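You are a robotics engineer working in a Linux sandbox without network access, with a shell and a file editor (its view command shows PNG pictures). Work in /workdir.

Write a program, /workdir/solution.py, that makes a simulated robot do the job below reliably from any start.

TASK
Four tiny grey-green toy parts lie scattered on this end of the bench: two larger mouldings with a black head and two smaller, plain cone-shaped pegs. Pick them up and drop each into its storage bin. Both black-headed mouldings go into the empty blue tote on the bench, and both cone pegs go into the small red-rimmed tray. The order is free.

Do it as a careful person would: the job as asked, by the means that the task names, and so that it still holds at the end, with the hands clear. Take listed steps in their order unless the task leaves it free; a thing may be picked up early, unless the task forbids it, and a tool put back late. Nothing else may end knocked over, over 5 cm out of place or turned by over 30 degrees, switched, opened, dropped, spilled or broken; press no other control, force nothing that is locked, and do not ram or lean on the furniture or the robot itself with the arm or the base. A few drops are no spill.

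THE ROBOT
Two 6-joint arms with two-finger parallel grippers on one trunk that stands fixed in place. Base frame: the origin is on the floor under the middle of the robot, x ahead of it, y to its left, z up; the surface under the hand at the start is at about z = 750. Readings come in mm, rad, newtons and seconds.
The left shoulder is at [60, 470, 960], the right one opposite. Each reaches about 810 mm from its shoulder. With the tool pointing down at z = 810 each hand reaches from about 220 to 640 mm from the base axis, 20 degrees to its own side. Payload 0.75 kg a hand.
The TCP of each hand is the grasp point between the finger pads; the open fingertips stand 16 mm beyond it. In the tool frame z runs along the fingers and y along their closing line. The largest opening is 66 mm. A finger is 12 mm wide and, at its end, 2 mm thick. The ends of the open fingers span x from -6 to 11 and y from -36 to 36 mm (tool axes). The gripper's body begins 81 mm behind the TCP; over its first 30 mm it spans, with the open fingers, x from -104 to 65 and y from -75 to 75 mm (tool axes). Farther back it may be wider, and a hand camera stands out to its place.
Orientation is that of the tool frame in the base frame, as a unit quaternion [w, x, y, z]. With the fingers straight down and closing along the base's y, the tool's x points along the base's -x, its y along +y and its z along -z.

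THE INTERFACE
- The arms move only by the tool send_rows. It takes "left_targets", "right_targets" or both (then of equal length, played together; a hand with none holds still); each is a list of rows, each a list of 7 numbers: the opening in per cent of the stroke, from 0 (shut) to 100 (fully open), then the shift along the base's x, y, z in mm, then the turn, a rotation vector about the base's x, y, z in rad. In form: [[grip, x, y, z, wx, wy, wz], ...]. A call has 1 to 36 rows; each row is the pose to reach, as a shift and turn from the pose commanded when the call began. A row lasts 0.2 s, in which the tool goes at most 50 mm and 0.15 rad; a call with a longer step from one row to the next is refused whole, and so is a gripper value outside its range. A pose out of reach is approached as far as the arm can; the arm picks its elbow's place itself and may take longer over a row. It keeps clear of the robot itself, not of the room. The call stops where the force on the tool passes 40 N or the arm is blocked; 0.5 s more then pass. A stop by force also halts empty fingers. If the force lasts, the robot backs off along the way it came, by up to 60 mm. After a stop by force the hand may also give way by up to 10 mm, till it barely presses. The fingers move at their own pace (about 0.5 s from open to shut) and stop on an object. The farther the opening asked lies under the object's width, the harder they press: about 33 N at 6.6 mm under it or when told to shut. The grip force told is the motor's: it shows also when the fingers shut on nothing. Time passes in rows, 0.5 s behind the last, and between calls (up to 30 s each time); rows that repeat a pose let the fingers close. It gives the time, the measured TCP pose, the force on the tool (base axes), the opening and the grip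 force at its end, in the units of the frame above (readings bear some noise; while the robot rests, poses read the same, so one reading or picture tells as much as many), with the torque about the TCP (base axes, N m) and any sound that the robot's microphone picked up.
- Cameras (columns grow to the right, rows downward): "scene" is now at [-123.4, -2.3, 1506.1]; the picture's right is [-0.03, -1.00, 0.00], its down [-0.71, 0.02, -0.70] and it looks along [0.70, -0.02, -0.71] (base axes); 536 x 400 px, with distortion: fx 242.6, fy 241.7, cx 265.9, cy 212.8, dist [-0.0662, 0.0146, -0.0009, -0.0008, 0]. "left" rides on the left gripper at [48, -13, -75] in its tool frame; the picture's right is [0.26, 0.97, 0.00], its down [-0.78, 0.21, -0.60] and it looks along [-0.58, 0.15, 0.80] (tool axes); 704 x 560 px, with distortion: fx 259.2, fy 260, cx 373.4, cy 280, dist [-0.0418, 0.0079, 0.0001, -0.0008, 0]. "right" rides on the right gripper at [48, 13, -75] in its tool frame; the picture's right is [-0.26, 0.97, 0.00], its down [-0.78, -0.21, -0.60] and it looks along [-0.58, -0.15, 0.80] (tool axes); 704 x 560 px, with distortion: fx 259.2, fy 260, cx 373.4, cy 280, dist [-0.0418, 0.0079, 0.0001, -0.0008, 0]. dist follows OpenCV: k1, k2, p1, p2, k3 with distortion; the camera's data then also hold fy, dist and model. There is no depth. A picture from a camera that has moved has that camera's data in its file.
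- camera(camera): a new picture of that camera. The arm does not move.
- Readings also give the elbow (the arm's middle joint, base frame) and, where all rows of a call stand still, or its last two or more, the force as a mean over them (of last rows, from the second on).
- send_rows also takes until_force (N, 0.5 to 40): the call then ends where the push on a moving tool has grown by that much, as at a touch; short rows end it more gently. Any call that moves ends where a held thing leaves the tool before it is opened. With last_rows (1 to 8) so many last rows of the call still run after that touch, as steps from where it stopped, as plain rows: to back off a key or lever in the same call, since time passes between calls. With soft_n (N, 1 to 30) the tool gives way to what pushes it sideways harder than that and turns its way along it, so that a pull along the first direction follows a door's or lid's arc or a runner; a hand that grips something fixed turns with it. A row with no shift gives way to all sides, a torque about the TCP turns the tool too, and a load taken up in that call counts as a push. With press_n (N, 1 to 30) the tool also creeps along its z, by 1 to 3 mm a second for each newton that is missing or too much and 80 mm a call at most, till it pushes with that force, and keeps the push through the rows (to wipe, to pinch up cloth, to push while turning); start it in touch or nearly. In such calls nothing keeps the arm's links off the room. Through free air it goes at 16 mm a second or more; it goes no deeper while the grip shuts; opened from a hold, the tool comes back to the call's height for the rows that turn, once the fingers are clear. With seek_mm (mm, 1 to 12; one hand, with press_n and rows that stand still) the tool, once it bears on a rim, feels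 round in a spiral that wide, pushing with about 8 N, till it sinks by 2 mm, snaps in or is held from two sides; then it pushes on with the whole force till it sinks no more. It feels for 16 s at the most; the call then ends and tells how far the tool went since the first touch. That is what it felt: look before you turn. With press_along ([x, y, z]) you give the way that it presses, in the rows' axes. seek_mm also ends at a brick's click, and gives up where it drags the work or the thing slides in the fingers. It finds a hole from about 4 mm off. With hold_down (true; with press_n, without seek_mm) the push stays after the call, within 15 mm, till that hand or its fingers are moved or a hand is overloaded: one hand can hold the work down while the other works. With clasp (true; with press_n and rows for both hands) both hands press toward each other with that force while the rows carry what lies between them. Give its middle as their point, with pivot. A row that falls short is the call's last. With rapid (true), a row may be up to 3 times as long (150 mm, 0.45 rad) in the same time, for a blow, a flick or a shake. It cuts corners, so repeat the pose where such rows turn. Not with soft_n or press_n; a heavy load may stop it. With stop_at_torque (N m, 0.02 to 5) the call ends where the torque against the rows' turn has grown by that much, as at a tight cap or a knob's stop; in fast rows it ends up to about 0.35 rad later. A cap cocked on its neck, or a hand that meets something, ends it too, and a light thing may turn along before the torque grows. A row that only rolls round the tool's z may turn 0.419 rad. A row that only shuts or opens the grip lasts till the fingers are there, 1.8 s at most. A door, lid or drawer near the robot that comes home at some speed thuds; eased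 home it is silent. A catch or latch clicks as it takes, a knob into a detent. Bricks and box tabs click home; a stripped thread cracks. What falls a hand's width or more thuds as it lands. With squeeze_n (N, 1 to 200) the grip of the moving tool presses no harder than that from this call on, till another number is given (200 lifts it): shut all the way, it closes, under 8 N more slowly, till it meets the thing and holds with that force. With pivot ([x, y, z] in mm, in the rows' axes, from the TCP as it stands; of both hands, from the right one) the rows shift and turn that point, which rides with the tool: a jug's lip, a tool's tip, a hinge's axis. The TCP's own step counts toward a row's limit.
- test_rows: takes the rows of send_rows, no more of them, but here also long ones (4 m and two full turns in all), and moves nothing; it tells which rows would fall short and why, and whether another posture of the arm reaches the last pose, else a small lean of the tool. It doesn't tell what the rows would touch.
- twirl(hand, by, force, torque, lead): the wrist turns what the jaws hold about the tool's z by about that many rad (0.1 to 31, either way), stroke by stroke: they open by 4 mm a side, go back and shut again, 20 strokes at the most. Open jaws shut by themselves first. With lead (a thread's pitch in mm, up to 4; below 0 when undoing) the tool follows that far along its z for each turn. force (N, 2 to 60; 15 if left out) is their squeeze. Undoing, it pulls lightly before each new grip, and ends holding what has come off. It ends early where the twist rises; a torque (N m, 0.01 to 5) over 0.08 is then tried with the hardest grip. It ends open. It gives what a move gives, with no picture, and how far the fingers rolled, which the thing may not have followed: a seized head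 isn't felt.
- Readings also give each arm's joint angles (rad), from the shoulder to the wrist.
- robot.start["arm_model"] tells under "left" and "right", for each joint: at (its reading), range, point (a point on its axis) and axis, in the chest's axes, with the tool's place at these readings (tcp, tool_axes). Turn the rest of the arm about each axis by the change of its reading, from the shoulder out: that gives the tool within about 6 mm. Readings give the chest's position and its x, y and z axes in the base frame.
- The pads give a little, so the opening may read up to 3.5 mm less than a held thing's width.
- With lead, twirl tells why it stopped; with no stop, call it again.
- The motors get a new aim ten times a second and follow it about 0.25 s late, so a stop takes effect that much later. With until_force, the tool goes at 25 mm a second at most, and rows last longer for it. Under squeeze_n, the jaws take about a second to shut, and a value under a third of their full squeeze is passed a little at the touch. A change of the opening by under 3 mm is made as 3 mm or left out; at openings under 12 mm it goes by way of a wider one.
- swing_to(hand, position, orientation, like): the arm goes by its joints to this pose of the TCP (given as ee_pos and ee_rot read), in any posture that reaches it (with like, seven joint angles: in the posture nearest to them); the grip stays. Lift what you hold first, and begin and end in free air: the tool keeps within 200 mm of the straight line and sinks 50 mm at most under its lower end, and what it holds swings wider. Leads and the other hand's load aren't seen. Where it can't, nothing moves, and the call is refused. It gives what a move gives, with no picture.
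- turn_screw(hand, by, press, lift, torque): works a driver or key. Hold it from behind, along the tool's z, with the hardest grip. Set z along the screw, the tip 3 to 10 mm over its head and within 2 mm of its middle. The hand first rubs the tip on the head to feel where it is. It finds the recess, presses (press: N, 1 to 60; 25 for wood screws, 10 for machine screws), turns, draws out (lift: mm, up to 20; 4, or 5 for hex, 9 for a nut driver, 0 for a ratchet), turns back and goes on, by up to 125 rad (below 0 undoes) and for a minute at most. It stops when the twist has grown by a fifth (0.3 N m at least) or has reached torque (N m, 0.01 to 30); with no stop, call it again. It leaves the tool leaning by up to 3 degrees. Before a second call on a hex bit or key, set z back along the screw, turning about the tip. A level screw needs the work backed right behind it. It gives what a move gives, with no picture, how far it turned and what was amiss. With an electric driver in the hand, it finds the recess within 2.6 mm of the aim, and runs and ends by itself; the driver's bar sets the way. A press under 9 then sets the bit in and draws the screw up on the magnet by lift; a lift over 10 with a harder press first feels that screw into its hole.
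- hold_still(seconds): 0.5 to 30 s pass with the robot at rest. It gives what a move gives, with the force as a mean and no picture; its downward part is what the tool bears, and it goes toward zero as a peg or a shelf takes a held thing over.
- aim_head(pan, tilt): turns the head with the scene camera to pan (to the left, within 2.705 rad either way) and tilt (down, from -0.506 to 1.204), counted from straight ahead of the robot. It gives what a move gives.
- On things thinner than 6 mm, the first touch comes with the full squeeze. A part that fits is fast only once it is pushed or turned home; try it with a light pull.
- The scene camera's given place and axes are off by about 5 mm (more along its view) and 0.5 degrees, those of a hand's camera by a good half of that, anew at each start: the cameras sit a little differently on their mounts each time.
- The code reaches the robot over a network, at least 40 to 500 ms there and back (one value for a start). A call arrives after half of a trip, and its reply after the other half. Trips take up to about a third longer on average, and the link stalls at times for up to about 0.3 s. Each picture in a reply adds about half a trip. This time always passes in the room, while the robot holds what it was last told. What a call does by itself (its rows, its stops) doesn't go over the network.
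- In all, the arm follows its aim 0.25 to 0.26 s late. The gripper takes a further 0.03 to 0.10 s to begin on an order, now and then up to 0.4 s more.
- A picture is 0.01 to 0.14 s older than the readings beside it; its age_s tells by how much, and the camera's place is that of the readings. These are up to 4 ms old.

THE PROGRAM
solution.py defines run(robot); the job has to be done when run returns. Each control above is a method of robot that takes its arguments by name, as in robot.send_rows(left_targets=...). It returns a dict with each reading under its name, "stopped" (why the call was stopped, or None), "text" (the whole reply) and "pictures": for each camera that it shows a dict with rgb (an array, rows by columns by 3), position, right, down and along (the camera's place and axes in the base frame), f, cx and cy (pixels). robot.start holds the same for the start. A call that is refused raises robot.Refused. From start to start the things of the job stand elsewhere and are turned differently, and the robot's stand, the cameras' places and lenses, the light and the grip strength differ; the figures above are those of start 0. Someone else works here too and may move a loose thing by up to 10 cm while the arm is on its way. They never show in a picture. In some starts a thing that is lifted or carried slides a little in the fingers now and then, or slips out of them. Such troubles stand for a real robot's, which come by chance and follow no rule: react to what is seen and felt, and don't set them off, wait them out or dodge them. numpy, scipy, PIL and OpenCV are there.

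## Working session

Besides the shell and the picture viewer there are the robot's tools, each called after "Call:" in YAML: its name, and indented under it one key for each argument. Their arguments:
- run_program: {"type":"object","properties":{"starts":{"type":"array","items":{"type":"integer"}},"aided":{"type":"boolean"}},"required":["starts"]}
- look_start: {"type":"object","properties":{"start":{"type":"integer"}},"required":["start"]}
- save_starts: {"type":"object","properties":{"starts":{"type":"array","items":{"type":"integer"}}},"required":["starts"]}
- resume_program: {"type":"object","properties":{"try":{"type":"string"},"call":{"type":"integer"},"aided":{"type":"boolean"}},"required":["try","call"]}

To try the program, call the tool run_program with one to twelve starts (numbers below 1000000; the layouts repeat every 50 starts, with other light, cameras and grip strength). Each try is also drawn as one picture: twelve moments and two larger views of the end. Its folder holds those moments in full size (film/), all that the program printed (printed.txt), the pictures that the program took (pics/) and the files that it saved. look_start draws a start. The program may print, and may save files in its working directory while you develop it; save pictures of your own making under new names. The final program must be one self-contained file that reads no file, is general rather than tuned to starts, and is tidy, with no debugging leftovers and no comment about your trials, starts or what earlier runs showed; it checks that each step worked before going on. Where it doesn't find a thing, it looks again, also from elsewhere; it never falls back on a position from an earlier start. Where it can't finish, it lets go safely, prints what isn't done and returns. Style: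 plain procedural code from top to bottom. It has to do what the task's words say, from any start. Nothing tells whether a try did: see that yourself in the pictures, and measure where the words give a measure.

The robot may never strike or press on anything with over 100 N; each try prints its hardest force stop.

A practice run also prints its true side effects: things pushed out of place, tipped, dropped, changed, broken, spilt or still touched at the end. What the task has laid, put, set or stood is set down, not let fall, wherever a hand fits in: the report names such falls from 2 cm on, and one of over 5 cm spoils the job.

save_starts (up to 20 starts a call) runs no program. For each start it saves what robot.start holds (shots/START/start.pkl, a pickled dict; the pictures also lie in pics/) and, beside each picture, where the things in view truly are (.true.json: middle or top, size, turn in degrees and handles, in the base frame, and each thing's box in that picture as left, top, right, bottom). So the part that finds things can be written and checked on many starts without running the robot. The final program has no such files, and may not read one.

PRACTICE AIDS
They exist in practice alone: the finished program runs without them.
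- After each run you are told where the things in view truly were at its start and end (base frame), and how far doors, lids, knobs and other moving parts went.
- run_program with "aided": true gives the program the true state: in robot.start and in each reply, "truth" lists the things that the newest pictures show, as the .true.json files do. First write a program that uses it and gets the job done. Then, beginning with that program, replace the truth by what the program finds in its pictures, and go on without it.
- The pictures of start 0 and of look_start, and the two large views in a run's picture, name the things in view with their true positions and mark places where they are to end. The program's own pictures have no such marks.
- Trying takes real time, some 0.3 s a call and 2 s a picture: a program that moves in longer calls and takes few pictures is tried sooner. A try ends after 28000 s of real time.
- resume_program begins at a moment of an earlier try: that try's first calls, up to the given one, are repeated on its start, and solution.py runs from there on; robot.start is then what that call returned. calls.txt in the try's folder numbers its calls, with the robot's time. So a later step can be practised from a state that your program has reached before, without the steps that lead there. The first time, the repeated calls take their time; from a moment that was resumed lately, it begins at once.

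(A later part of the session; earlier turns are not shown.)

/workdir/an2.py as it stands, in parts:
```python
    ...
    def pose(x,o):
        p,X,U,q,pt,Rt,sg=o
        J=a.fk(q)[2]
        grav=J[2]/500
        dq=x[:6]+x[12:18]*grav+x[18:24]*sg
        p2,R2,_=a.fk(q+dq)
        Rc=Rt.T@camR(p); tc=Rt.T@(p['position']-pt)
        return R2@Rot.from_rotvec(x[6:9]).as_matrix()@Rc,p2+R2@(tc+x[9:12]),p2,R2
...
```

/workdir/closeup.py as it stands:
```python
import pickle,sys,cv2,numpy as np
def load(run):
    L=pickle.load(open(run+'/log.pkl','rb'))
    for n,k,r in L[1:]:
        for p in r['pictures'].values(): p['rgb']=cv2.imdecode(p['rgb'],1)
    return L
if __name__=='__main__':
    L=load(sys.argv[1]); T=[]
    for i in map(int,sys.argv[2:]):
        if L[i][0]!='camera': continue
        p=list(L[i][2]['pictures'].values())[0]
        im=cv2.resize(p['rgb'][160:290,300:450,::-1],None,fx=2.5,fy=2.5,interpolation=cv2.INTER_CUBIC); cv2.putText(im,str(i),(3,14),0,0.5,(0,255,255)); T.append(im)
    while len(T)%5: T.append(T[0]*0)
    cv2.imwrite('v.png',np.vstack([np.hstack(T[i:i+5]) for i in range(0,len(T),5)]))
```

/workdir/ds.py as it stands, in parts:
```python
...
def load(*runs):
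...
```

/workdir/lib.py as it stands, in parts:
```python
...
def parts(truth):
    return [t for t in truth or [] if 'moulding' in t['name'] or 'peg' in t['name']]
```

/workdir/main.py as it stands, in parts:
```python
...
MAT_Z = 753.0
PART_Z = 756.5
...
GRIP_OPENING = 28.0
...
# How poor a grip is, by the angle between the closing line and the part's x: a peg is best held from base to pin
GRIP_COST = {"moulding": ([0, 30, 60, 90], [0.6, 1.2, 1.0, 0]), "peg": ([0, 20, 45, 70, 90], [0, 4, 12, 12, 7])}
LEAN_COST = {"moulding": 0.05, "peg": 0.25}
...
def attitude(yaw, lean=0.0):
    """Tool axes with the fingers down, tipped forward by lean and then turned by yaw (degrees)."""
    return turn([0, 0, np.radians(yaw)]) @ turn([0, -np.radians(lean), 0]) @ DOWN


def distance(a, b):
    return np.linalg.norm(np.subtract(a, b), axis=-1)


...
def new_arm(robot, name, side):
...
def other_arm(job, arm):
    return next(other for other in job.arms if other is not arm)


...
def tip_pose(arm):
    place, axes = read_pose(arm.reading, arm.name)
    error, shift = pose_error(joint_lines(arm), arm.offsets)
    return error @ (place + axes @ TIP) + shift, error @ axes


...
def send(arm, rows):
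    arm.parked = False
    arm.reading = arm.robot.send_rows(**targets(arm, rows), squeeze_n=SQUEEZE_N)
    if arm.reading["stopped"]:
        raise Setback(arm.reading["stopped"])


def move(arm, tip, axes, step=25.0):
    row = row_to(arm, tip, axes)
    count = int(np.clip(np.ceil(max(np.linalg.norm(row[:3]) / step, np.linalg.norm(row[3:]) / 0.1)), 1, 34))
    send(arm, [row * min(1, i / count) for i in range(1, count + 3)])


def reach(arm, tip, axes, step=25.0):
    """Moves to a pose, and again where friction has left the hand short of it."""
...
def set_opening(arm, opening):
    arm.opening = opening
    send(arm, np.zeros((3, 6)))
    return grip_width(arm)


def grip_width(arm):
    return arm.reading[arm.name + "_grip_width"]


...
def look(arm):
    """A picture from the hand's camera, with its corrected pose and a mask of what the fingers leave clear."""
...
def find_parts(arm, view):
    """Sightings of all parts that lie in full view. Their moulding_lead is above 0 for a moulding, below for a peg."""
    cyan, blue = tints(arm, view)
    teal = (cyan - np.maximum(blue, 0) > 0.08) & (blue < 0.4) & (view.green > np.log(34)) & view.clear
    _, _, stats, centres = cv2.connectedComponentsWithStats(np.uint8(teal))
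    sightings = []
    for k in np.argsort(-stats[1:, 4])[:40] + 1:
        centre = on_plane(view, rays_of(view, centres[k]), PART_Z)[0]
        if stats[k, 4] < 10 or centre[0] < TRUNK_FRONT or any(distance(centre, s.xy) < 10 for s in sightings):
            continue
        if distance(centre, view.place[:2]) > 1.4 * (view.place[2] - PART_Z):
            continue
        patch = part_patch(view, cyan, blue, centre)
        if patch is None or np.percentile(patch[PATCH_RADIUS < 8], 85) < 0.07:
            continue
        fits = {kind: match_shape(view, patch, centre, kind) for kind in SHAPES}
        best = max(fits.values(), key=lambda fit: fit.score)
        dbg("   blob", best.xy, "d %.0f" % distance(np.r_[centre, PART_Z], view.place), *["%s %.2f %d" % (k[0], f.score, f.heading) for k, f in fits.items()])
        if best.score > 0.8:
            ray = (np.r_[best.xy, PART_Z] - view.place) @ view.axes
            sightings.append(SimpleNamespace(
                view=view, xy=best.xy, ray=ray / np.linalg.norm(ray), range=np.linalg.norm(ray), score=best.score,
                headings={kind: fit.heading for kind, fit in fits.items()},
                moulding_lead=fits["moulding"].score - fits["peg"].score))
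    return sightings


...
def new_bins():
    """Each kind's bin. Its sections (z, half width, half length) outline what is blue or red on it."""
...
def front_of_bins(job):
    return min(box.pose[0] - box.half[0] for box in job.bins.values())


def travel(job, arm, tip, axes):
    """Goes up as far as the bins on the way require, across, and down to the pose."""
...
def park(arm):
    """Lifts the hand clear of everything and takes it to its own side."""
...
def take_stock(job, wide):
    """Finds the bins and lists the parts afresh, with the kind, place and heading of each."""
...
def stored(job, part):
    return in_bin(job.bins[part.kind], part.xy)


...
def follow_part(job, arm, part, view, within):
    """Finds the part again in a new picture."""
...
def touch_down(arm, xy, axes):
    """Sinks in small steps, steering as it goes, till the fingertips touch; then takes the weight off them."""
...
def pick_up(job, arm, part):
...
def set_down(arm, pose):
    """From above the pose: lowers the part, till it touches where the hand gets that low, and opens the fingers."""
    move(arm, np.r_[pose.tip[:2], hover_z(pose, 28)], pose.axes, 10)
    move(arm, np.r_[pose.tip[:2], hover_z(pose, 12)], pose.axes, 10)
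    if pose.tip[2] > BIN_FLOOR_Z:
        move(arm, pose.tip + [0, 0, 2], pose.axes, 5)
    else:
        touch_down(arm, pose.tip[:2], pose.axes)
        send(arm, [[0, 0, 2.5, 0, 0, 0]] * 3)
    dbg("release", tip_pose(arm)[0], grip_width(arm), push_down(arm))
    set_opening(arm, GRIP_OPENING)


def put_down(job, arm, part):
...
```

View /workdir/runs/011_start23/film.png

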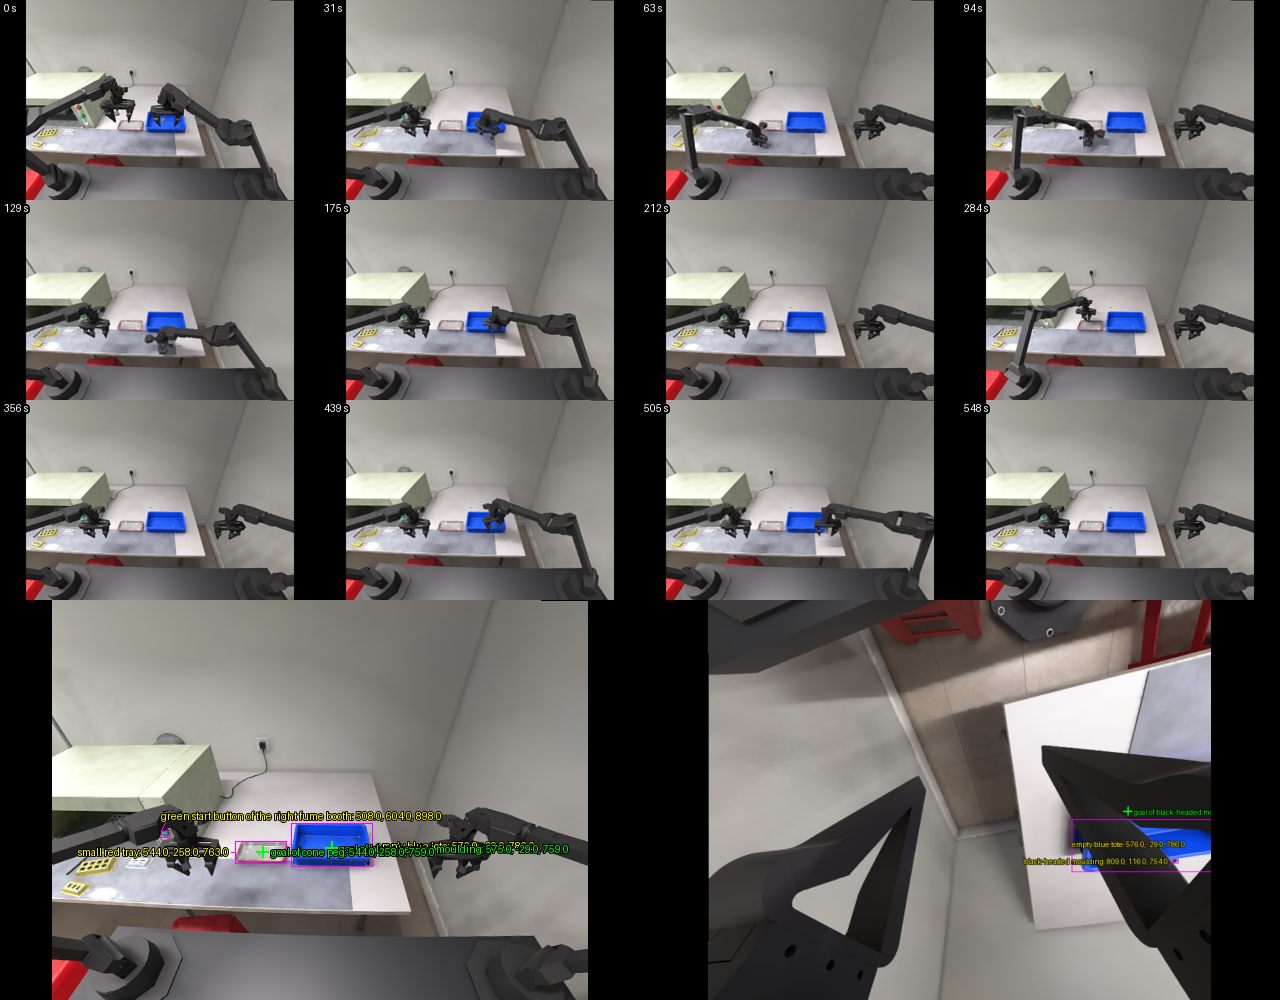

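```bash
cd /workdir && cat > closings.py <<'EOF'
import pickle,sys,glob,numpy as np
from scipy.spatial.transform import Rotation
np.set_printoptions(precision=1,suppress=True,linewidth=200)
for run in sys.argv[1:]:
    try: L=pickle.load(open(run+'/log.pkl','rb'))
    except Exception: continue
    last={'left':100,'right':100}; prev=None
    for i,(n,k,r) in enumerate(L):
        for name in last:
            rows=k.get(name+'_targets') if n=='send_rows' else None
            if not rows: continue
            if rows[-1][0]==0 and last[name]>0 and prev:
                p=np.array(r[name+'_ee_pos']); w,x,y,z=r[name+'_ee_rot']; A=Rotation.from_quat([x,y,z,w]).as_matrix()
                ps=[t for t in prev if 'peg' in t['name'] or 'mould' in t['name']]
                if ps and p[2]<790:
                    t=min(ps,key=lambda t:np.linalg.norm(t['centre'][:2]-p[:2]))
                    qs=[u for u in r['truth'] if u['name']==t['name'] and all(u['centre']!=o['centre'] for o in ps if o is not t)]
                    if qs:
                        u=min(qs,key=lambda u:np.linalg.norm(np.subtract(u['centre'],t['centre'])))
                        cl=np.degrees(np.arctan2(A[1,1],A[0,1])); off=90 if 'peg' in t['name'] else 0
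                        tw=lambda t:(cl-t['yaw']-off+90)%180-90
                        d=A.T@np.subtract(u['centre'],t['centre']); lean=np.degrees(np.arcsin(-A[2,0]))
                        later=[]
                        for j in range(i+1,len(L)):
                            rr=L[j][1].get(name+'_targets') if L[j][0]=='send_rows' else None
                            if rr:
                                if rr[-1][0]>0: break
                                later.append((L[j][2][name+'_grip_width'],L[j][2][name+'_finger_force']))
                        print(run[5:],i,name[0],t['name'][:1],'sq',k.get('squeeze_n'),'twist %4.0f->%4.0f tilt %d->%d lean %3.0f'%(tw(t),tw(u),t['tilt'],u['tilt'],lean),'d',d[:2],'w',r[name+'_grip_width'],'f',r[name+'_finger_force'],'later',later[:1],later[-1:])
            last[name]=rows[-1][0]
        if r.get('truth'): prev=r['truth']
EOF
python3 closings.py runs/00[5-9]* runs/01* | sort -k4,4 -s
```

```text
005_start15 78 r b sq 8 twist   68->  68 tilt 0->0 lean   1 d [0. 0.] w 27.4 f 6.8 later [(11.9, 7.1)] [(11.5, 9.0)]
005_start3 78 r b sq 8 twist   61->  61 tilt 0->0 lean   2 d [0. 0.] w 34.5 f 6.5 later [(18.6, 0.1)] [(12.0, 7.4)]
005_start3 98 r b sq 8 twist  -82-> -81 tilt 0->0 lean   2 d [-0.1  2. ] w 12.2 f 8.5 later [(12.2, 8.6)] [(12.2, 8.6)]
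006_start10 204 r b sq 10 twist  -44-> -64 tilt 0->1 lean  -2 d [ 1.2 -3.4] w 11.6 f 9.2 later [(11.4, 8.9)] [(11.4, 9.3)]
006_start10 223 r b sq 10 twist   46->  65 tilt 0->0 lean  -0 d [1.5 1.6] w 11.6 f 10.1 later [(11.6, 9.6)] [(11.6, 9.8)]
006_start10 242 r b sq 10 twist    1->   1 tilt 0->0 lean   2 d [ 0.2 -1. ] w 16.5 f 8.0 later [(16.5, 9.4)] [(16.5, 10.0)]
006_start10 261 r b sq 18 twist  -89-> -89 tilt 0->0 lean  -2 d [ 0.3 -2. ] w 12.0 f 17.2 later [(12.0, 17.4)] [(12.0, 16.6)]
006_start3 229 r b sq 18 twist  -89-> -89 tilt 0->0 lean   1 d [ 0.2 -2.2] w 12.0 f 17.1 later [(12.0, 16.8)] [(12.0, 16.6)]
006_start3 248 r b sq 18 twist   46->  76 tilt 0->0 lean   3 d [4.4 0.8] w 11.5 f 13.7 later [(0.0, 8.2)] [(0.0, 8.2)]
006_start3 261 r b sq 30 twist    2->   2 tilt 0->1 lean  -2 d [-0.2 -3. ] w 16.1 f 31.8 later [(16.1, 32.5)] [(16.1, 32.0)]
006_start3 280 r b sq 10 twist  -44-> -58 tilt 0->1 lean  -1 d [-2.3 -9.7] w 12.0 f 8.4 later [(11.5, 13.0)] [(11.5, 13.0)]
006_start3 299 r b sq 18 twist   32->  34 tilt 0->0 lean   3 d [0.2 2.8] w 15.4 f 16.0 later [(15.4, 15.6)] [(15.4, 16.4)]
006_start3 318 r b sq 10 twist    2->   2 tilt 0->0 lean   3 d [-0.5  4. ] w 16.6 f 7.7 later [(16.6, 7.7)] [(16.6, 8.0)]
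006_start3 337 r b sq 18 twist  -43-> -61 tilt 0->0 lean  -1 d [ 0.2 -6.4] w 11.3 f 15.0 later [(11.3, 18.5)] [(11.3, 19.1)]
006_start3 358 r b sq 18 twist  -89-> -86 tilt 0->0 lean   1 d [-0.  -8.9] w 12.0 f 15.7 later [(12.0, 15.9)] [(12.0, 15.8)]
006_start4 198 r b sq 30 twist    0->   1 tilt 0->2 lean  -2 d [-0.8 -3.1] w 16.0 f 32.7 later [(16.0, 33.0)] [(16.0, 32.8)]
006_start4 219 r b sq 10 twist  -44-> -71 tilt 0->0 lean  -1 d [ 2.1 -0.6] w 11.3 f 12.4 later [(11.7, 12.2)] [(11.3, 12.0)]
006_start4 240 r b sq 30 twist   45->  65 tilt 0->0 lean   1 d [1.8 0.8] w 10.9 f 33.0 later [(10.9, 32.7)] [(10.9, 32.9)]
006_start4 261 r b sq 10 twist  -89-> -89 tilt 0->0 lean   0 d [-0.2  2.8] w 12.1 f 11.7 later [(12.1, 11.4)] [(12.1, 10.7)]
010_start0 243 r b sq 7 twist  -42-> -71 tilt 0->0 lean   7 d [-4. -1.] w 11.7 f 7.4 later [(11.7, 6.8)] [(11.5, 5.9)]
010_start0 339 l b sq 7 twist   81->  81 tilt 0->1 lean  21 d [0.3 0.9] w 12.2 f 7.1 later [(12.2, 7.3)] [(12.2, 7.2)]
010_start0 380 r b sq 7 twist  -90-> -90 tilt 0->1 lean  -1 d [-0.9  0.4] w 12.2 f 7.4 later [(12.2, 6.8)] [(12.2, 7.4)]
010_start0 416 r b sq 7 twist    9->   9 tilt 1->1 lean   1 d [-1. -1.] w 16.6 f 8.1 later [(16.3, 7.9)] [(16.3, 7.7)]
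010_start0 461 l b sq 7 twist  -84-> -84 tilt 0->0 lean  -2 d [-0.3  1.4] w 12.2 f 6.9 later [(12.2, 7.2)] [(12.2, 7.2)]
010_start0 602 r b sq 7 twist   83->  83 tilt 0->1 lean   2 d [0. 0.] w 12.4 f 5.0 later [(12.4, 4.5)] [(11.7, 10.9)]
010_start0 925 r b sq 7 twist   30->  31 tilt 1->1 lean  -0 d [ 0.3 -2.2] w 15.6 f 7.7 later [(15.6, 8.5)] [(15.6, 7.4)]
010_start0 974 l b sq 7 twist  -87-> -87 tilt 0->0 lean  -0 d [0. 0.] w 12.2 f 7.4 later [(12.2, 7.5)] [(12.2, 7.8)]
010_start0 1042 r b sq 7 twist  -88-> -88 tilt 0->0 lean  -1 d [-0.2 -1.4] w 12.2 f 7.1 later [(12.2, 7.7)] [(12.2, 6.8)]
010_start0 1221 r b sq 7 twist  -14-> -17 tilt 1->1 lean   1 d [-0.1  1. ] w 16.6 f 6.8 later [(16.6, 6.5)] [(16.6, 6.4)]
010_start0 1272 l b sq 7 twist  -84-> -84 tilt 0->0 lean  -4 d [0. 0.] w 12.2 f 11.0 later [(12.2, 10.6)] [(12.2, 11.1)]
010_start4 119 r b sq 7 twist  -86-> -85 tilt 0->0 lean  15 d [-0.  2.] w 12.5 f 5.1 later [(12.5, 4.3)] [(12.5, 4.3)]
010_start4 155 r b sq 7 twist   90-> -89 tilt 0->0 lean   0 d [-0.3 -2.2] w 12.5 f 7.3 later [(12.5, 7.4)] [(12.5, 7.6)]
011_start0 258 r b sq 7 twist  -52-> -69 tilt 0->6 lean  14 d [-1.1 -0.8] w 12.0 f 8.9 later [(11.7, 8.1)] [(11.7, 8.1)]
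011_start23 106 r b sq 7 twist  -88-> -88 tilt 0->0 lean   2 d [ 0.8 -3.1] w 12.2 f 7.2 later [(12.2, 7.0)] [(12.2, 7.8)]
011_start23 147 r b sq 7 twist  -38-> -80 tilt 0->0 lean  14 d [-9.7 -0.5] w 11.0 f 12.3 later [(10.8, 12.2)] [(0.0, 0.1)]
011_start5 150 r b sq 7 twist  -89-> -89 tilt 0->0 lean  -0 d [ 0.8 -0.6] w 12.6 f 6.3 later [(12.6, 5.7)] [(12.2, 5.3)]
011_start5 203 r b sq 7 twist  -84-> -84 tilt 0->0 lean  15 d [0. 0.] w 12.6 f 5.3 later [(12.6, 5.3)] [(12.6, 4.6)]
005_start15 25 l c sq 8 twist  -86-> -86 tilt 82->82 lean   1 d [0. 0.] w 36.0 f 6.4 later [(17.3, 0.0)] [(0.0, 17.6)]
005_start15 45 l c sq 8 twist   23->  23 tilt 82->82 lean   1 d [0. 0.] w 28.8 f 6.1 later [(6.1, 0.1)] [(0.0, 6.2)]
005_start3 25 l c sq 8 twist   89->  89 tilt 82->82 lean   0 d [0. 0.] w 34.5 f 6.2 later [(18.9, 0.0)] [(0.0, 24.8)]
005_start3 45 l c sq 8 twist   18->  18 tilt 82->82 lean  -0 d [0. 0.] w 26.5 f 7.1 later [(0.0, 24.5)] [(0.0, 24.7)]
006_start10 17 l c sq 18 twist  -85->  80 tilt 82->75 lean  -3 d [-4.1  1.6] w 6.1 f 22.0 later [(6.1, 22.7)] [(6.1, 22.7)]
006_start10 36 l c sq 18 twist    6->   8 tilt 82->82 lean  -0 d [ 0.6 -1.9] w 12.3 f 17.4 later [(12.3, 17.0)] [(12.3, 17.4)]
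006_start10 56 l c sq 30 twist   71->   7 tilt 82->83 lean  -3 d [0.5 0.8] w 4.0 f 23.9 later [(0.0, 18.5)] [(0.0, 18.5)]
006_start10 72 l c sq 30 twist   36->  34 tilt 82->82 lean  -3 d [0.1 1. ] w 19.9 f 0.0 later [] []
006_start10 84 l c sq 10 twist  -59->  35 tilt 82->82 lean  -1 d [-117.7   18. ] w 0.0 f 13.6 later [(0.0, 12.5)] [(0.0, 13.2)]
006_start10 103 l c sq 30 twist  -85-> -74 tilt 82->82 lean  -1 d [-54.8  19.5] w 12.3 f 1.0 later [] []
006_start10 119 l c sq 10 twist   36->  36 tilt 82->82 lean  -2 d [0. 0.] w 25.1 f 8.8 later [(0.0, 18.6)] [(0.0, 19.1)]
006_start10 139 l c sq 18 twist  -59-> -59 tilt 82->82 lean  -2 d [0. 0.] w 21.3 f 1.7 later [] []
006_start10 153 l c sq 10 twist    7->  10 tilt 82->85 lean  -2 d [-0.7 -5.8] w 12.7 f 7.8 later [(12.7, 8.2)] [(12.7, 8.2)]
006_start10 175 l c sq 30 twist   71->  78 tilt 82->100 lean  -3 d [-2.7 -2.7] w 5.3 f 24.4 later [(5.1, 24.0)] [(5.3, 23.7)]
006_start3 18 l c sq 18 twist   89->  -7 tilt 82->64 lean  -0 d [-4.9  2.2] w 4.4 f 19.8 later [(4.4, 19.3)] [(4.4, 19.7)]
006_start3 39 l c sq 10 twist   -2->  -1 tilt 82->173 lean  -1 d [ 1.4 -2.7] w 4.6 f 11.2 later [(4.6, 11.1)] [(4.6, 11.0)]
006_start3 59 l c sq 30 twist   64->  43 tilt 82->49 lean   1 d [-6.2  0.6] w 2.8 f 32.0 later [(2.8, 31.8)] [(2.8, 32.3)]
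006_start3 79 l c sq 18 twist   29->  39 tilt 82->130 lean  -1 d [-5.3  2.2] w 6.2 f 23.6 later [(6.2, 23.2)] [(6.0, 23.2)]
006_start3 100 l c sq 10 twist  -66-> -66 tilt 82->82 lean   0 d [0. 0.] w 23.5 f 8.6 later [(9.0, 19.6)] [(9.0, 19.7)]
006_start3 122 l c sq 10 twist   64->  64 tilt 82->82 lean   1 d [0. 0.] w 31.7 f 8.2 later [(3.2, 0.1)] [(0.0, 0.1)]
006_start3 140 l c sq 18 twist   -2->  -2 tilt 82->179 lean  -0 d [0.6 4.2] w 4.1 f 19.3 later [(4.4, 19.6)] [(4.4, 19.1)]
006_start3 161 l c sq 18 twist   29->  27 tilt 180->179 lean  -0 d [-0.3  2. ] w 6.0 f 19.4 later [(5.8, 19.4)] [(5.8, 19.5)]
006_start3 181 l c sq 18 twist   89->  89 tilt 180->179 lean   1 d [0.3 0.9] w 9.2 f 19.1 later [(9.2, 18.7)] [(9.2, 19.2)]
006_start3 202 l c sq 30 twist  -67->  -1 tilt 180->169 lean  -1 d [ 2.2 -2.9] w 4.1 f 32.2 later [(4.1, 32.2)] [(4.1, 32.1)]
006_start4 19 l c sq 10 twist    4->  -0 tilt 82->85 lean   2 d [ 0.2 -4. ] w 12.9 f 8.1 later [(12.5, 11.2)] [(12.5, 10.7)]
006_start4 39 l c sq 30 twist   90->  89 tilt 82->84 lean  -2 d [0.1 0.9] w 8.6 f 33.4 later [(8.2, 33.5)] [(8.2, 33.0)]
006_start4 61 l c sq 30 twist   65-> -53 tilt 82->62 lean  -1 d [-0.8 -5.6] w 2.7 f 33.3 later [(2.7, 32.8)] [(2.7, 33.5)]
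006_start4 82 l c sq 18 twist  -66->  -6 tilt 82->82 lean  -1 d [-53.6  20.1] w 0.0 f 11.6 later [(0.0, 11.8)] [(0.0, 11.3)]
006_start4 102 l c sq 30 twist   29-> -43 tilt 82->81 lean  -2 d [ 193.3 -192.3] w 0.0 f 25.8 later [(0.0, 25.4)] [(0.0, 25.7)]
006_start4 119 l c sq 18 twist   65-> -88 tilt 82->82 lean  -2 d [-38.3 108.8] w 0.0 f 3.7 later [(0.0, 3.7)] [(0.0, 3.7)]
006_start4 138 l c sq 30 twist  -90-> -86 tilt 82->92 lean  -2 d [-0.4 -0.7] w 5.1 f 0.4 later [] []
007_start10 21 l c sq 5 twist   10->   7 tilt 82->110 lean   0 d [-0.  -0.2] w 12.9 f 5.6 later [(12.9, 6.4)] [(12.9, 5.7)]
007_start10 46 l c sq 7 twist  -84-> -62 tilt 82->82 lean  -3 d [-70.8 -20.1] w 0.0 f 4.4 later [(0.0, 4.3)] [(0.0, 4.8)]
007_start10 68 l c sq 5 twist  -84-> -83 tilt 82->80 lean  -1 d [ 0.5 -2.1] w 9.5 f 8.2 later [(9.5, 8.3)] [(9.5, 8.3)]
007_start10 93 l c sq 7 twist    7->  10 tilt 82->82 lean  -3 d [-1.2  6.6] w 8.4 f 8.6 later [(8.4, 7.5)] [(8.4, 7.9)]
007_start10 119 l c sq 3 twist  -84->  12 tilt 82->69 lean  -2 d [-2.8  1. ] w 4.9 f 4.1 later [(4.9, 4.0)] [(4.9, 3.7)]
007_start10 144 l c sq 7 twist    7->  12 tilt 82->104 lean  -3 d [-1.1  0.8] w 13.1 f 4.9 later [(13.1, 5.0)] [(13.1, 5.5)]
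007_start10 169 l c sq 3 twist  -82-> -79 tilt 82->75 lean  -0 d [-1.4 -3.4] w 6.1 f 2.6 later [(6.1, 2.2)] [(6.1, 2.7)]
007_start10 194 l c sq 7 twist    6->   8 tilt 82->98 lean  -3 d [-0.1  1. ] w 13.1 f 5.5 later [(12.9, 4.2)] [(12.9, 4.5)]
007_start10 219 l c sq 5 twist  -81->  46 tilt 82->82 lean  -1 d [-14.7  -8.8] w 0.0 f 17.1 later [(0.0, 16.4)] [(0.0, 16.3)]
007_start10 241 l c sq 3 twist    8->   7 tilt 51->82 lean  -2 d [ 0.6 -2.8] w 6.8 f 6.0 later [] []
007_start21 22 l c sq 5 twist    6->   6 tilt 82->110 lean  -0 d [ 0.1 -0.9] w 13.1 f 6.2 later [(13.1, 6.4)] [(13.1, 6.3)]
007_start21 47 l c sq 3 twist  -88-> -85 tilt 82->82 lean   1 d [-12.1   3.6] w 0.0 f 5.2 later [(0.0, 5.2)] [(0.0, 5.3)]
007_start21 69 l c sq 3 twist    1->   1 tilt 82->97 lean  -0 d [ 0.  -0.1] w 12.8 f 5.2 later [(12.8, 4.9)] [(12.8, 5.2)]
007_start21 94 l c sq 5 twist  -88-> -75 tilt 82->75 lean   1 d [1. 3.] w 6.7 f 3.1 later [(6.7, 3.1)] [(6.7, 3.1)]
007_start21 119 l c sq 3 twist    2->   3 tilt 82->98 lean   1 d [-0.   0.1] w 13.1 f 3.6 later [(13.1, 3.5)] [(13.1, 4.1)]
007_start21 144 l c sq 7 twist  -88->  -2 tilt 82->71 lean   1 d [-1.6  2.7] w 4.5 f 7.9 later [(4.8, 7.4)] [(4.8, 7.7)]
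007_start21 168 l c sq 5 twist    2->   1 tilt 82->82 lean   1 d [ 0.6 -0.8] w 12.8 f 6.8 later [(12.8, 6.9)] [(12.8, 6.7)]
007_start21 193 l c sq 3 twist  -88->  57 tilt 82->82 lean   1 d [-11.9   9.6] w 0.0 f 20.5 later [(0.0, 20.7)] [(0.0, 20.9)]
007_start21 215 l c sq 5 twist  -88->  49 tilt 82->95 lean   0 d [-0.4  5.3] w 10.2 f 11.5 later [(10.2, 12.5)] [(10.2, 11.9)]
007_start21 240 l c sq 7 twist    2-> -13 tilt 82->109 lean   1 d [-2.9 -3.5] w 13.4 f 5.1 later [(13.4, 4.9)] [(13.4, 4.8)]
007_start21 265 l c sq 7 twist  -88-> -88 tilt 82->82 lean   1 d [ 0.6 -0.7] w 9.6 f 4.9 later [(9.6, 5.3)] [(9.6, 5.6)]
007_start21 290 l c sq 7 twist    2->   6 tilt 78->78 lean   1 d [-0.7 -0.7] w 13.1 f 6.2 later [(13.1, 6.6)] [(0.0, 7.3)]
007_start4 22 l c sq 7 twist    4->   4 tilt 82->85 lean   1 d [-0.1  1. ] w 12.9 f 8.6 later [(12.9, 8.6)] [(12.9, 9.0)]
007_start4 47 l c sq 5 twist  -90->  88 tilt 82->78 lean  -3 d [-0.  1.] w 6.2 f 27.1 later [(6.6, 7.2)] [(6.6, 6.8)]
007_start4 72 l c sq 3 twist   -0->  -1 tilt 82->106 lean  -1 d [-0.8  1.3] w 13.3 f 2.9 later [(13.3, 3.3)] [(13.3, 2.9)]
007_start4 97 l c sq 7 twist   90->  34 tilt 82->82 lean  -2 d [-15.6  28.2] w 0.0 f 7.4 later [(0.0, 7.9)] [(0.0, 7.3)]
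007_start4 119 l c sq 7 twist   -0->   1 tilt 82->82 lean  -1 d [-0.2  2.8] w 12.9 f 6.6 later [(12.9, 6.4)] [(12.9, 6.5)]
007_start4 143 l c sq 3 twist   90-> -84 tilt 82->90 lean  -3 d [-2.3  6.1] w 2.7 f 5.2 later [(2.7, 5.0)] [(2.7, 4.7)]
007_start4 168 l c sq 7 twist    0->   2 tilt 82->119 lean  -2 d [0.9 1.7] w 12.5 f 7.3 later [(12.5, 7.9)] [(12.5, 7.4)]
007_start4 193 l c sq 7 twist   90-> -48 tilt 82->82 lean  -2 d [15.2  3.7] w 0.0 f 0.5 later [(0.0, 0.4)] [(0.0, 0.3)]
007_start4 215 l c sq 7 twist  -90-> -66 tilt 82->82 lean  -1 d [-25.   -1.6] w 0.0 f 19.8 later [(0.0, 19.8)] [(0.0, 19.5)]
007_start4 237 l c sq 5 twist    1->  17 tilt 82->82 lean  -1 d [26.   7.1] w 0.0 f 6.5 later [(0.0, 6.8)] [(0.0, 6.7)]
010_start0 46 l c sq 7 twist    6->   7 tilt 82->90 lean  -1 d [-0.2 -1. ] w 12.9 f 8.7 later [(12.7, 8.0)] [(12.7, 8.9)]
010_start0 81 l c sq 7 twist    6->   5 tilt 82->172 lean   2 d [3.5 3.1] w 4.6 f 8.6 later [(4.6, 9.2)] [(4.6, 8.3)]
010_start0 310 l c sq 7 twist  -67-> -54 tilt 83->83 lean   3 d [25.8 -2.5] w 0.0 f 9.4 later [(0.0, 9.6)] [(0.0, 9.6)]
010_start0 527 l c sq 7 twist  -89->  69 tilt 83->76 lean  -3 d [3.4 1. ] w 6.2 f 22.6 later [(6.2, 22.8)] [(6.2, 22.3)]
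010_start0 574 r c sq 7 twist   51-> -68 tilt 82->78 lean  -2 d [-46.2 -39.5] w 0.0 f 25.6 later [(0.0, 25.3)] [(0.0, 25.3)]
010_start0 711 l c sq 7 twist   25->   8 tilt 82->82 lean  -2 d [2.7 1.7] w 13.1 f 5.9 later [(13.1, 5.3)] [(13.1, 5.5)]
010_start0 803 l c sq 7 twist  -21->  17 tilt 78->106 lean  19 d [-3.1  0.2] w 12.9 f 6.9 later [(12.9, 7.5)] [(12.9, 6.5)]
010_start4 46 l c sq 7 twist   -0->  12 tilt 82->118 lean  -1 d [-1.6 -1.7] w 12.5 f 8.5 later [(12.5, 9.3)] [(12.5, 9.3)]
010_start4 82 l c sq 7 twist   -1->   1 tilt 82->176 lean   2 d [-2.1 -1.2] w 4.7 f 8.7 later [(4.7, 8.3)] [(4.7, 8.3)]
011_start0 46 l c sq 7 twist    6->   2 tilt 82->173 lean  -1 d [5.7 1.5] w 4.6 f 8.4 later [(4.6, 8.1)] [(4.6, 8.3)]
011_start0 95 l c sq 7 twist    6->   8 tilt 82->112 lean   2 d [0.7 1.9] w 12.9 f 8.2 later [(12.9, 8.5)] [(12.9, 8.2)]
011_start23 47 l c sq 7 twist   -1-> -55 tilt 82->82 lean  -1 d [-55.4   0.4] w 0.2 f 0.0 later [] []
011_start23 73 l c sq 7 twist   -1->  -1 tilt 82->82 lean  -1 d [0. 0.] w 12.8 f 8.2 later [(12.5, 7.0)] [(0.0, 15.4)]
011_start23 203 l c sq 7 twist   -4->  -4 tilt 82->98 lean   1 d [-0.2  2.3] w 12.8 f 8.0 later [(12.8, 8.1)] [(12.8, 7.9)]
011_start5 44 l c sq 7 twist    3->   3 tilt 82->109 lean  -0 d [-0.4  2.2] w 12.9 f 4.8 later [(12.9, 5.1)] [(12.9, 4.6)]
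011_start5 94 l c sq 7 twist    3->   3 tilt 82->109 lean   0 d [-0.1  1. ] w 12.9 f 8.0 later [(12.9, 7.7)] [(12.9, 8.1)]
```

```bash
cd /workdir && python3 closeup.py runs/011_start23 46 72 105 146 202; cp v.png v2.png; python3 closeup.py runs/011_start0 45 94 149 176 328; python3 -c "
import cv2,numpy as np
cv2.imwrite('v.png',np.uint8((np.vstack([cv2.imread('v2.png'),cv2.imread('v.png')])/255)**0.6*255))"; grep -A3 "^14[89]\|^17[56]\|^32[78]" runs/011_start0/trace.txt | cut -c1-120 | head -30
```

```text
148    touch [ -0.1  -1.7 757.6] 4.39
149 between False -0.1 1.7 z 757.6
156    bin tote [525.7 -85.    0.8] from [538.4 -66.5   0.1] wrong 0.04 n 3292
156    bin tote [536.8 -65.2   0.2] from [538.4 -66.5   0.1] wrong 0.00 n 6736
156    bin tray [492.8 213.4   1. ] from [499.9 213.4   1.3] wrong 0.06 n 118
--
175    touch [ -1.    0.5 757.2] 3.89
176 between False -0.9 -0.5 z 757.2
183    bin tote [525.3 -84.8   0.8] from [536.8 -65.2   0.2] wrong 0.03 n 3325
183    bin tote [534.9 -64.6   0. ] from [536.8 -65.2   0.2] wrong 0.00 n 6950
183    bin tray [492.9 212.6   1. ] from [498.7 212.3   1.3] wrong 0.05 n 111
--
327    touch [  0.3  -0.2 756.1] 3.17
328 between False 0.2 0.2 z 756.1
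335    bin tote [524.5 -82.9   0.2] from [532.6 -65.5  -0.3] wrong 0.03 n 3281
335    bin tote [523.5 -66.4  -1.2] from [532.6 -65.5  -0.3] wrong 0.00 n 7558
335    bin tray [494.1 211.8   0.9] from [493.3 210.3   0.8] wrong 0.00 n 406
```

View /workdir/v.png

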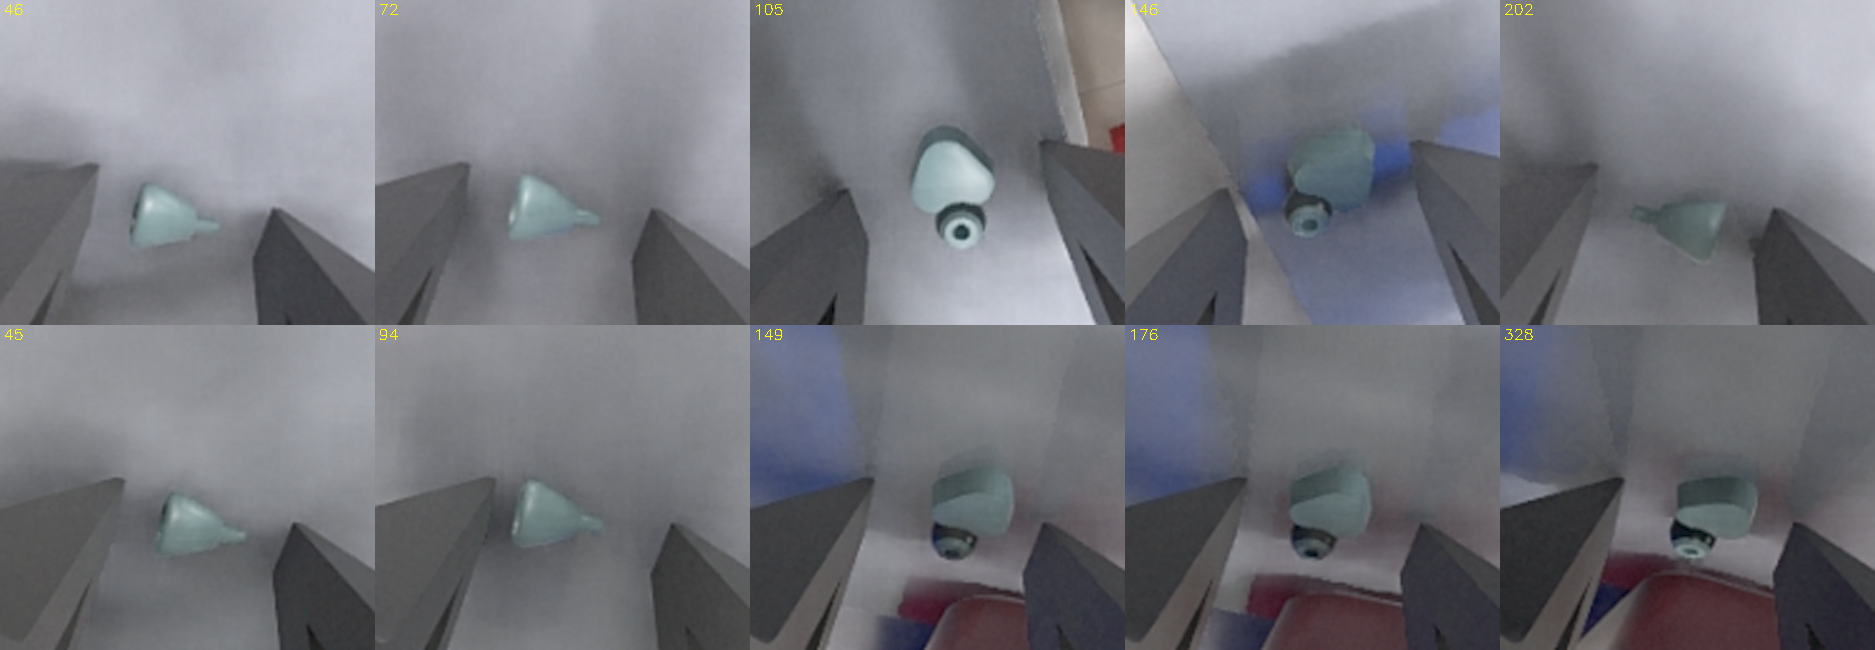

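```bash
cd /workdir && python3 - <<'EOF'
s=open('main.py').read()
def rep(a,b):
    global s
    assert s.count(a)==1,(s.count(a),a); s=s.replace(a,b)
rep("        if distance(centre, view.place[:2]) > 1.4 * (view.place[2] - PART_Z):","        if distance(centre, view.place[:2]) > 1.4 * max(view.place[2] - PART_Z, 95):")
rep('''GRIP_COST = {"moulding": ([0, 30, 60, 90], [0.6, 1.2, 1.0, 0]), "peg": ([0, 20, 45, 70, 90], [0, 4, 12, 12, 7])}''',
'''GRIP_COST = {"moulding": ([0, 15, 30, 42, 55, 65, 78, 90], [1, 1.6, 5, 12, 6, 2.5, 0.6, 0]),
             "peg": ([0, 20, 45, 70, 90], [0, 4, 12, 12, 7])}''')
rep('''        touch_down(arm, pose.tip[:2], pose.axes)
        send(arm, [[0, 0, 2.5, 0, 0, 0]] * 3)
''','''        touch_down(arm, pose.tip[:2], pose.axes)
        ground = tip_pose(arm)[0][2]
        for _ in range(8):
            if tip_pose(arm)[0][2] < ground + 2:
                send(arm, [[0, 0, 2, 0, 0, 0]] * 3)
''')
open('main.py','w').write(s)
EOF
cat > exp5.py <<'EOF'

KIND = "peg"; N = 24; SQ = (1, 2, 3, 4.5)
def run(robot):
    global SQUEEZE_N
    job = SimpleNamespace(robot=robot, arms=[new_arm(robot, "left", 1), new_arm(robot, "right", -1)], bins=new_bins(), parts=[])
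    take_stock(job, False)
    rng = np.random.default_rng(int(job.parts[0].xy[0]))
    arm = job.arms[KIND != "peg"]; park(other_arm(job, arm))
    mine = sorted([p for p in job.parts if p.kind == KIND], key=lambda p: -p.xy[1] * arm.side)
    part = mine[0]
    globals()["follow_bins"] = lambda *a: None
    home = np.array([front_of_bins(job) - 120, 290 if KIND == "peg" else -130])
    for n in range(N):
        SQUEEZE_N = SQ[n % len(SQ)]
        dbg("TRIAL", n, SQUEEZE_N)
        try:
            pick_up(job, arm, part)
            here, now = tip_pose(arm)
            far = np.r_[home + [40, -120 * arm.side], 830]
            move(arm, far, attitude(rng.uniform(-70, 10) * arm.side)); dbg("carried", grip_width(arm))
            end = SimpleNamespace(tip=np.r_[home + rng.uniform(-12, 12, 2), MAT_Z], axes=attitude(rng.uniform(-50, 10) * arm.side))
            move(arm, end.tip + [0, 0, 60], end.axes)
            set_down(arm, end); part.xy = end.tip[:2]
            reach(arm, end.tip + [0, 0, 100], end.axes, 12)
            s = follow_part(job, arm, part, look(arm), 60)
            dbg("OK", s and (s.xy - end.tip[:2], round(s.score, 2)))
        except (Setback, robot.Refused) as e:
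            dbg("FAIL", e)
            set_opening(arm, GRIP_OPENING)
            travel(job, arm, np.r_[home + [40, -40 * arm.side], 930], attitude(0))
            if follow_part(job, arm, part, look(arm), 200) is None:
                take_stock(job, False); park(other_arm(job, arm))
                mine = [p for p in job.parts if p.kind == KIND and not stored(job, p)]
                if not mine: return
                part = min(mine, key=lambda p: distance(p.xy, home))
EOF
sed 's/> 520/> 1300/' rec.py > rec2.py; cat main.py exp5.py rec2.py > solution.py
```

```text
(no output)
```

Call:
run_program:
  starts: [23,0]
  aided: true

```text
start 23: the program ran to its end; ended at 1680 s after 1300 calls; force stops 0; side effects: peg on the floor; picture: runs/012_start23/film.png
truly, at the start (base frame, mm): black-headed moulding middle [439.0, -86.0, 757.0], turned -55.0 degrees; empty blue tote middle [576.0, -29.0, 786.0], turned -90.0 degrees; black-headed moulding middle [321.0, -13.0, 757.0], turned 85.0 degrees; cone peg middle [373.0, 230.0, 755.0], turned -90.0 degrees; small red tray middle [551.0, 263.0, 763.0], turned -90.0 degrees; cone peg middle [358.0, 304.0, 755.0], turned -20.0 degrees
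truly, at the end (base frame, mm): empty blue tote middle [576.0, -29.0, 786.0], turned -90.0 degrees; black-headed moulding middle [321.0, -13.0, 757.0], turned 85.0 degrees; cone peg middle [355.0, 307.0, 760.0], turned 165.0 degrees; small red tray middle [551.0, 263.0, 763.0], turned -90.0 degrees; fan speed knob of the right fume booth middle [505.0, 598.0, 820.0], turned to 0.0 degrees (shut 0.0, open 120.0); red stop button of the right fume booth middle [508.0, 598.0, 985.0], slid to -0.0 (shut 0.0, open 4.0)
truly, parts that move: red stop button of the right fume booth slides from 0 (shut) to 4 (open) mm: -0 at the start, -0 to -0 on the way, -0 at the end; green start button of the right fume booth slides from 0 (shut) to 4 (open) mm: -0 at the start, -0 to -0 on the way, -0 at the end; fan speed knob of the right fume booth turns from 0 (shut) to 120 (open) degrees: 0 at the start, 0 to 0 on the way, 0 at the end
Traceback (most recent call last):
  File "solution.py", line 967, in run
    _inner(rec)
    ~~~~~~^^^^^
  File "solution.py", line 914, in run
    pick_up(job, arm, part)
    ~~~~~~~^^^^^^^^^^^^^^^^
  File "solution.py", line 794, in pick_up
    arm.last_grip = lower_onto(job, arm, part)
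                    ~~~~~~~~~~^^^^^^^^^^^^^^^^
  File "solution.py", line 774, in lower_onto
    touch_down(arm, part.xy + aim, grip.axes)
    ~~~~~~~~~~^^^^^^^^^^^^^^^^^^^^^^^^^^^^^^^
  File "solution.py", line 747, in touch_down
    send(arm, [[0, 0, 1.5, 0, 0, 0]] * 3)
    ~~~~^^^^^^^^^^^^^^^^^^^^^^^^^^^^^^^^^
  File "solution.py", line 140, in send
    arm.reading = arm.robot.send_rows(**targets(arm, rows), squeeze_n=SQUEEZE_N)
                  ~~~~~~~~~~~~~~~~~~~^^^^^^^^^^^^^^^^^^^^^^^^^^^^^^^^^^^^^^^^^^^
  File "solution.py", line 946, in g
    if len(s.log) > 1300: raise RuntimeError('cap')
                          ^^^^^^^^^^^^^^^^^^^^^^^^^
RuntimeError: cap

start 0: the program ran to its end; ended at 1773 s after 1073 calls; force stops 0; side effects: none; picture: runs/012_start0/film.png
truly, at the start (base frame, mm): black-headed moulding middle [416.0, 101.0, 757.0], turned -11.0 degrees; empty blue tote middle [526.0, -79.0, 786.0], turned -90.0 degrees; black-headed moulding middle [385.0, -114.0, 757.0], turned -48.0 degrees; cone peg middle [323.0, 180.0, 755.0], turned -90.0 degrees; small red tray middle [501.0, 213.0, 763.0], turned -90.0 degrees; cone peg middle [308.0, 254.0, 755.0], turned -20.0 degrees; red stop button of the right fume booth middle [458.0, 548.0, 985.0], slid to -0.0 (shut 0.0, open 4.0); green start button of the right fume booth middle [458.0, 554.0, 898.0], slid to -0.0 (shut 0.0, open 4.0); fan speed knob of the right fume booth middle [455.0, 548.0, 820.0], turned to 0.0 degrees (shut 0.0, open 120.0)
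truly, at the end (base frame, mm): empty blue tote middle [526.0, -79.0, 786.0], turned -90.0 degrees; black-headed moulding middle [385.0, -114.0, 757.0], turned -48.0 degrees; cone peg middle [294.0, 310.0, 755.0], turned -115.0 degrees; small red tray middle [501.0, 213.0, 763.0], turned -90.0 degrees; fan speed knob of the right fume booth middle [455.0, 548.0, 820.0], turned to 0.0 degrees (shut 0.0, open 120.0); red stop button of the right fume booth middle [458.0, 548.0, 985.0], slid to -0.0 (shut 0.0, open 4.0); steel paint mask with 4 windows middle [425.0, 710.0, 759.0], turned -90.0 degrees
truly, parts that move: red stop button of the right fume booth slides from 0 (shut) to 4 (open) mm: -0 at the start, -0 to -0 on the way, -0 at the end; green start button of the right fume booth slides from 0 (shut) to 4 (open) mm: -0 at the start, -0 to -0 on the way, -0 at the end; fan speed knob of the right fume booth turns from 0 (shut) to 120 (open) degrees: 0 at the start, 0 to 0 on the way, 0 at the end
```

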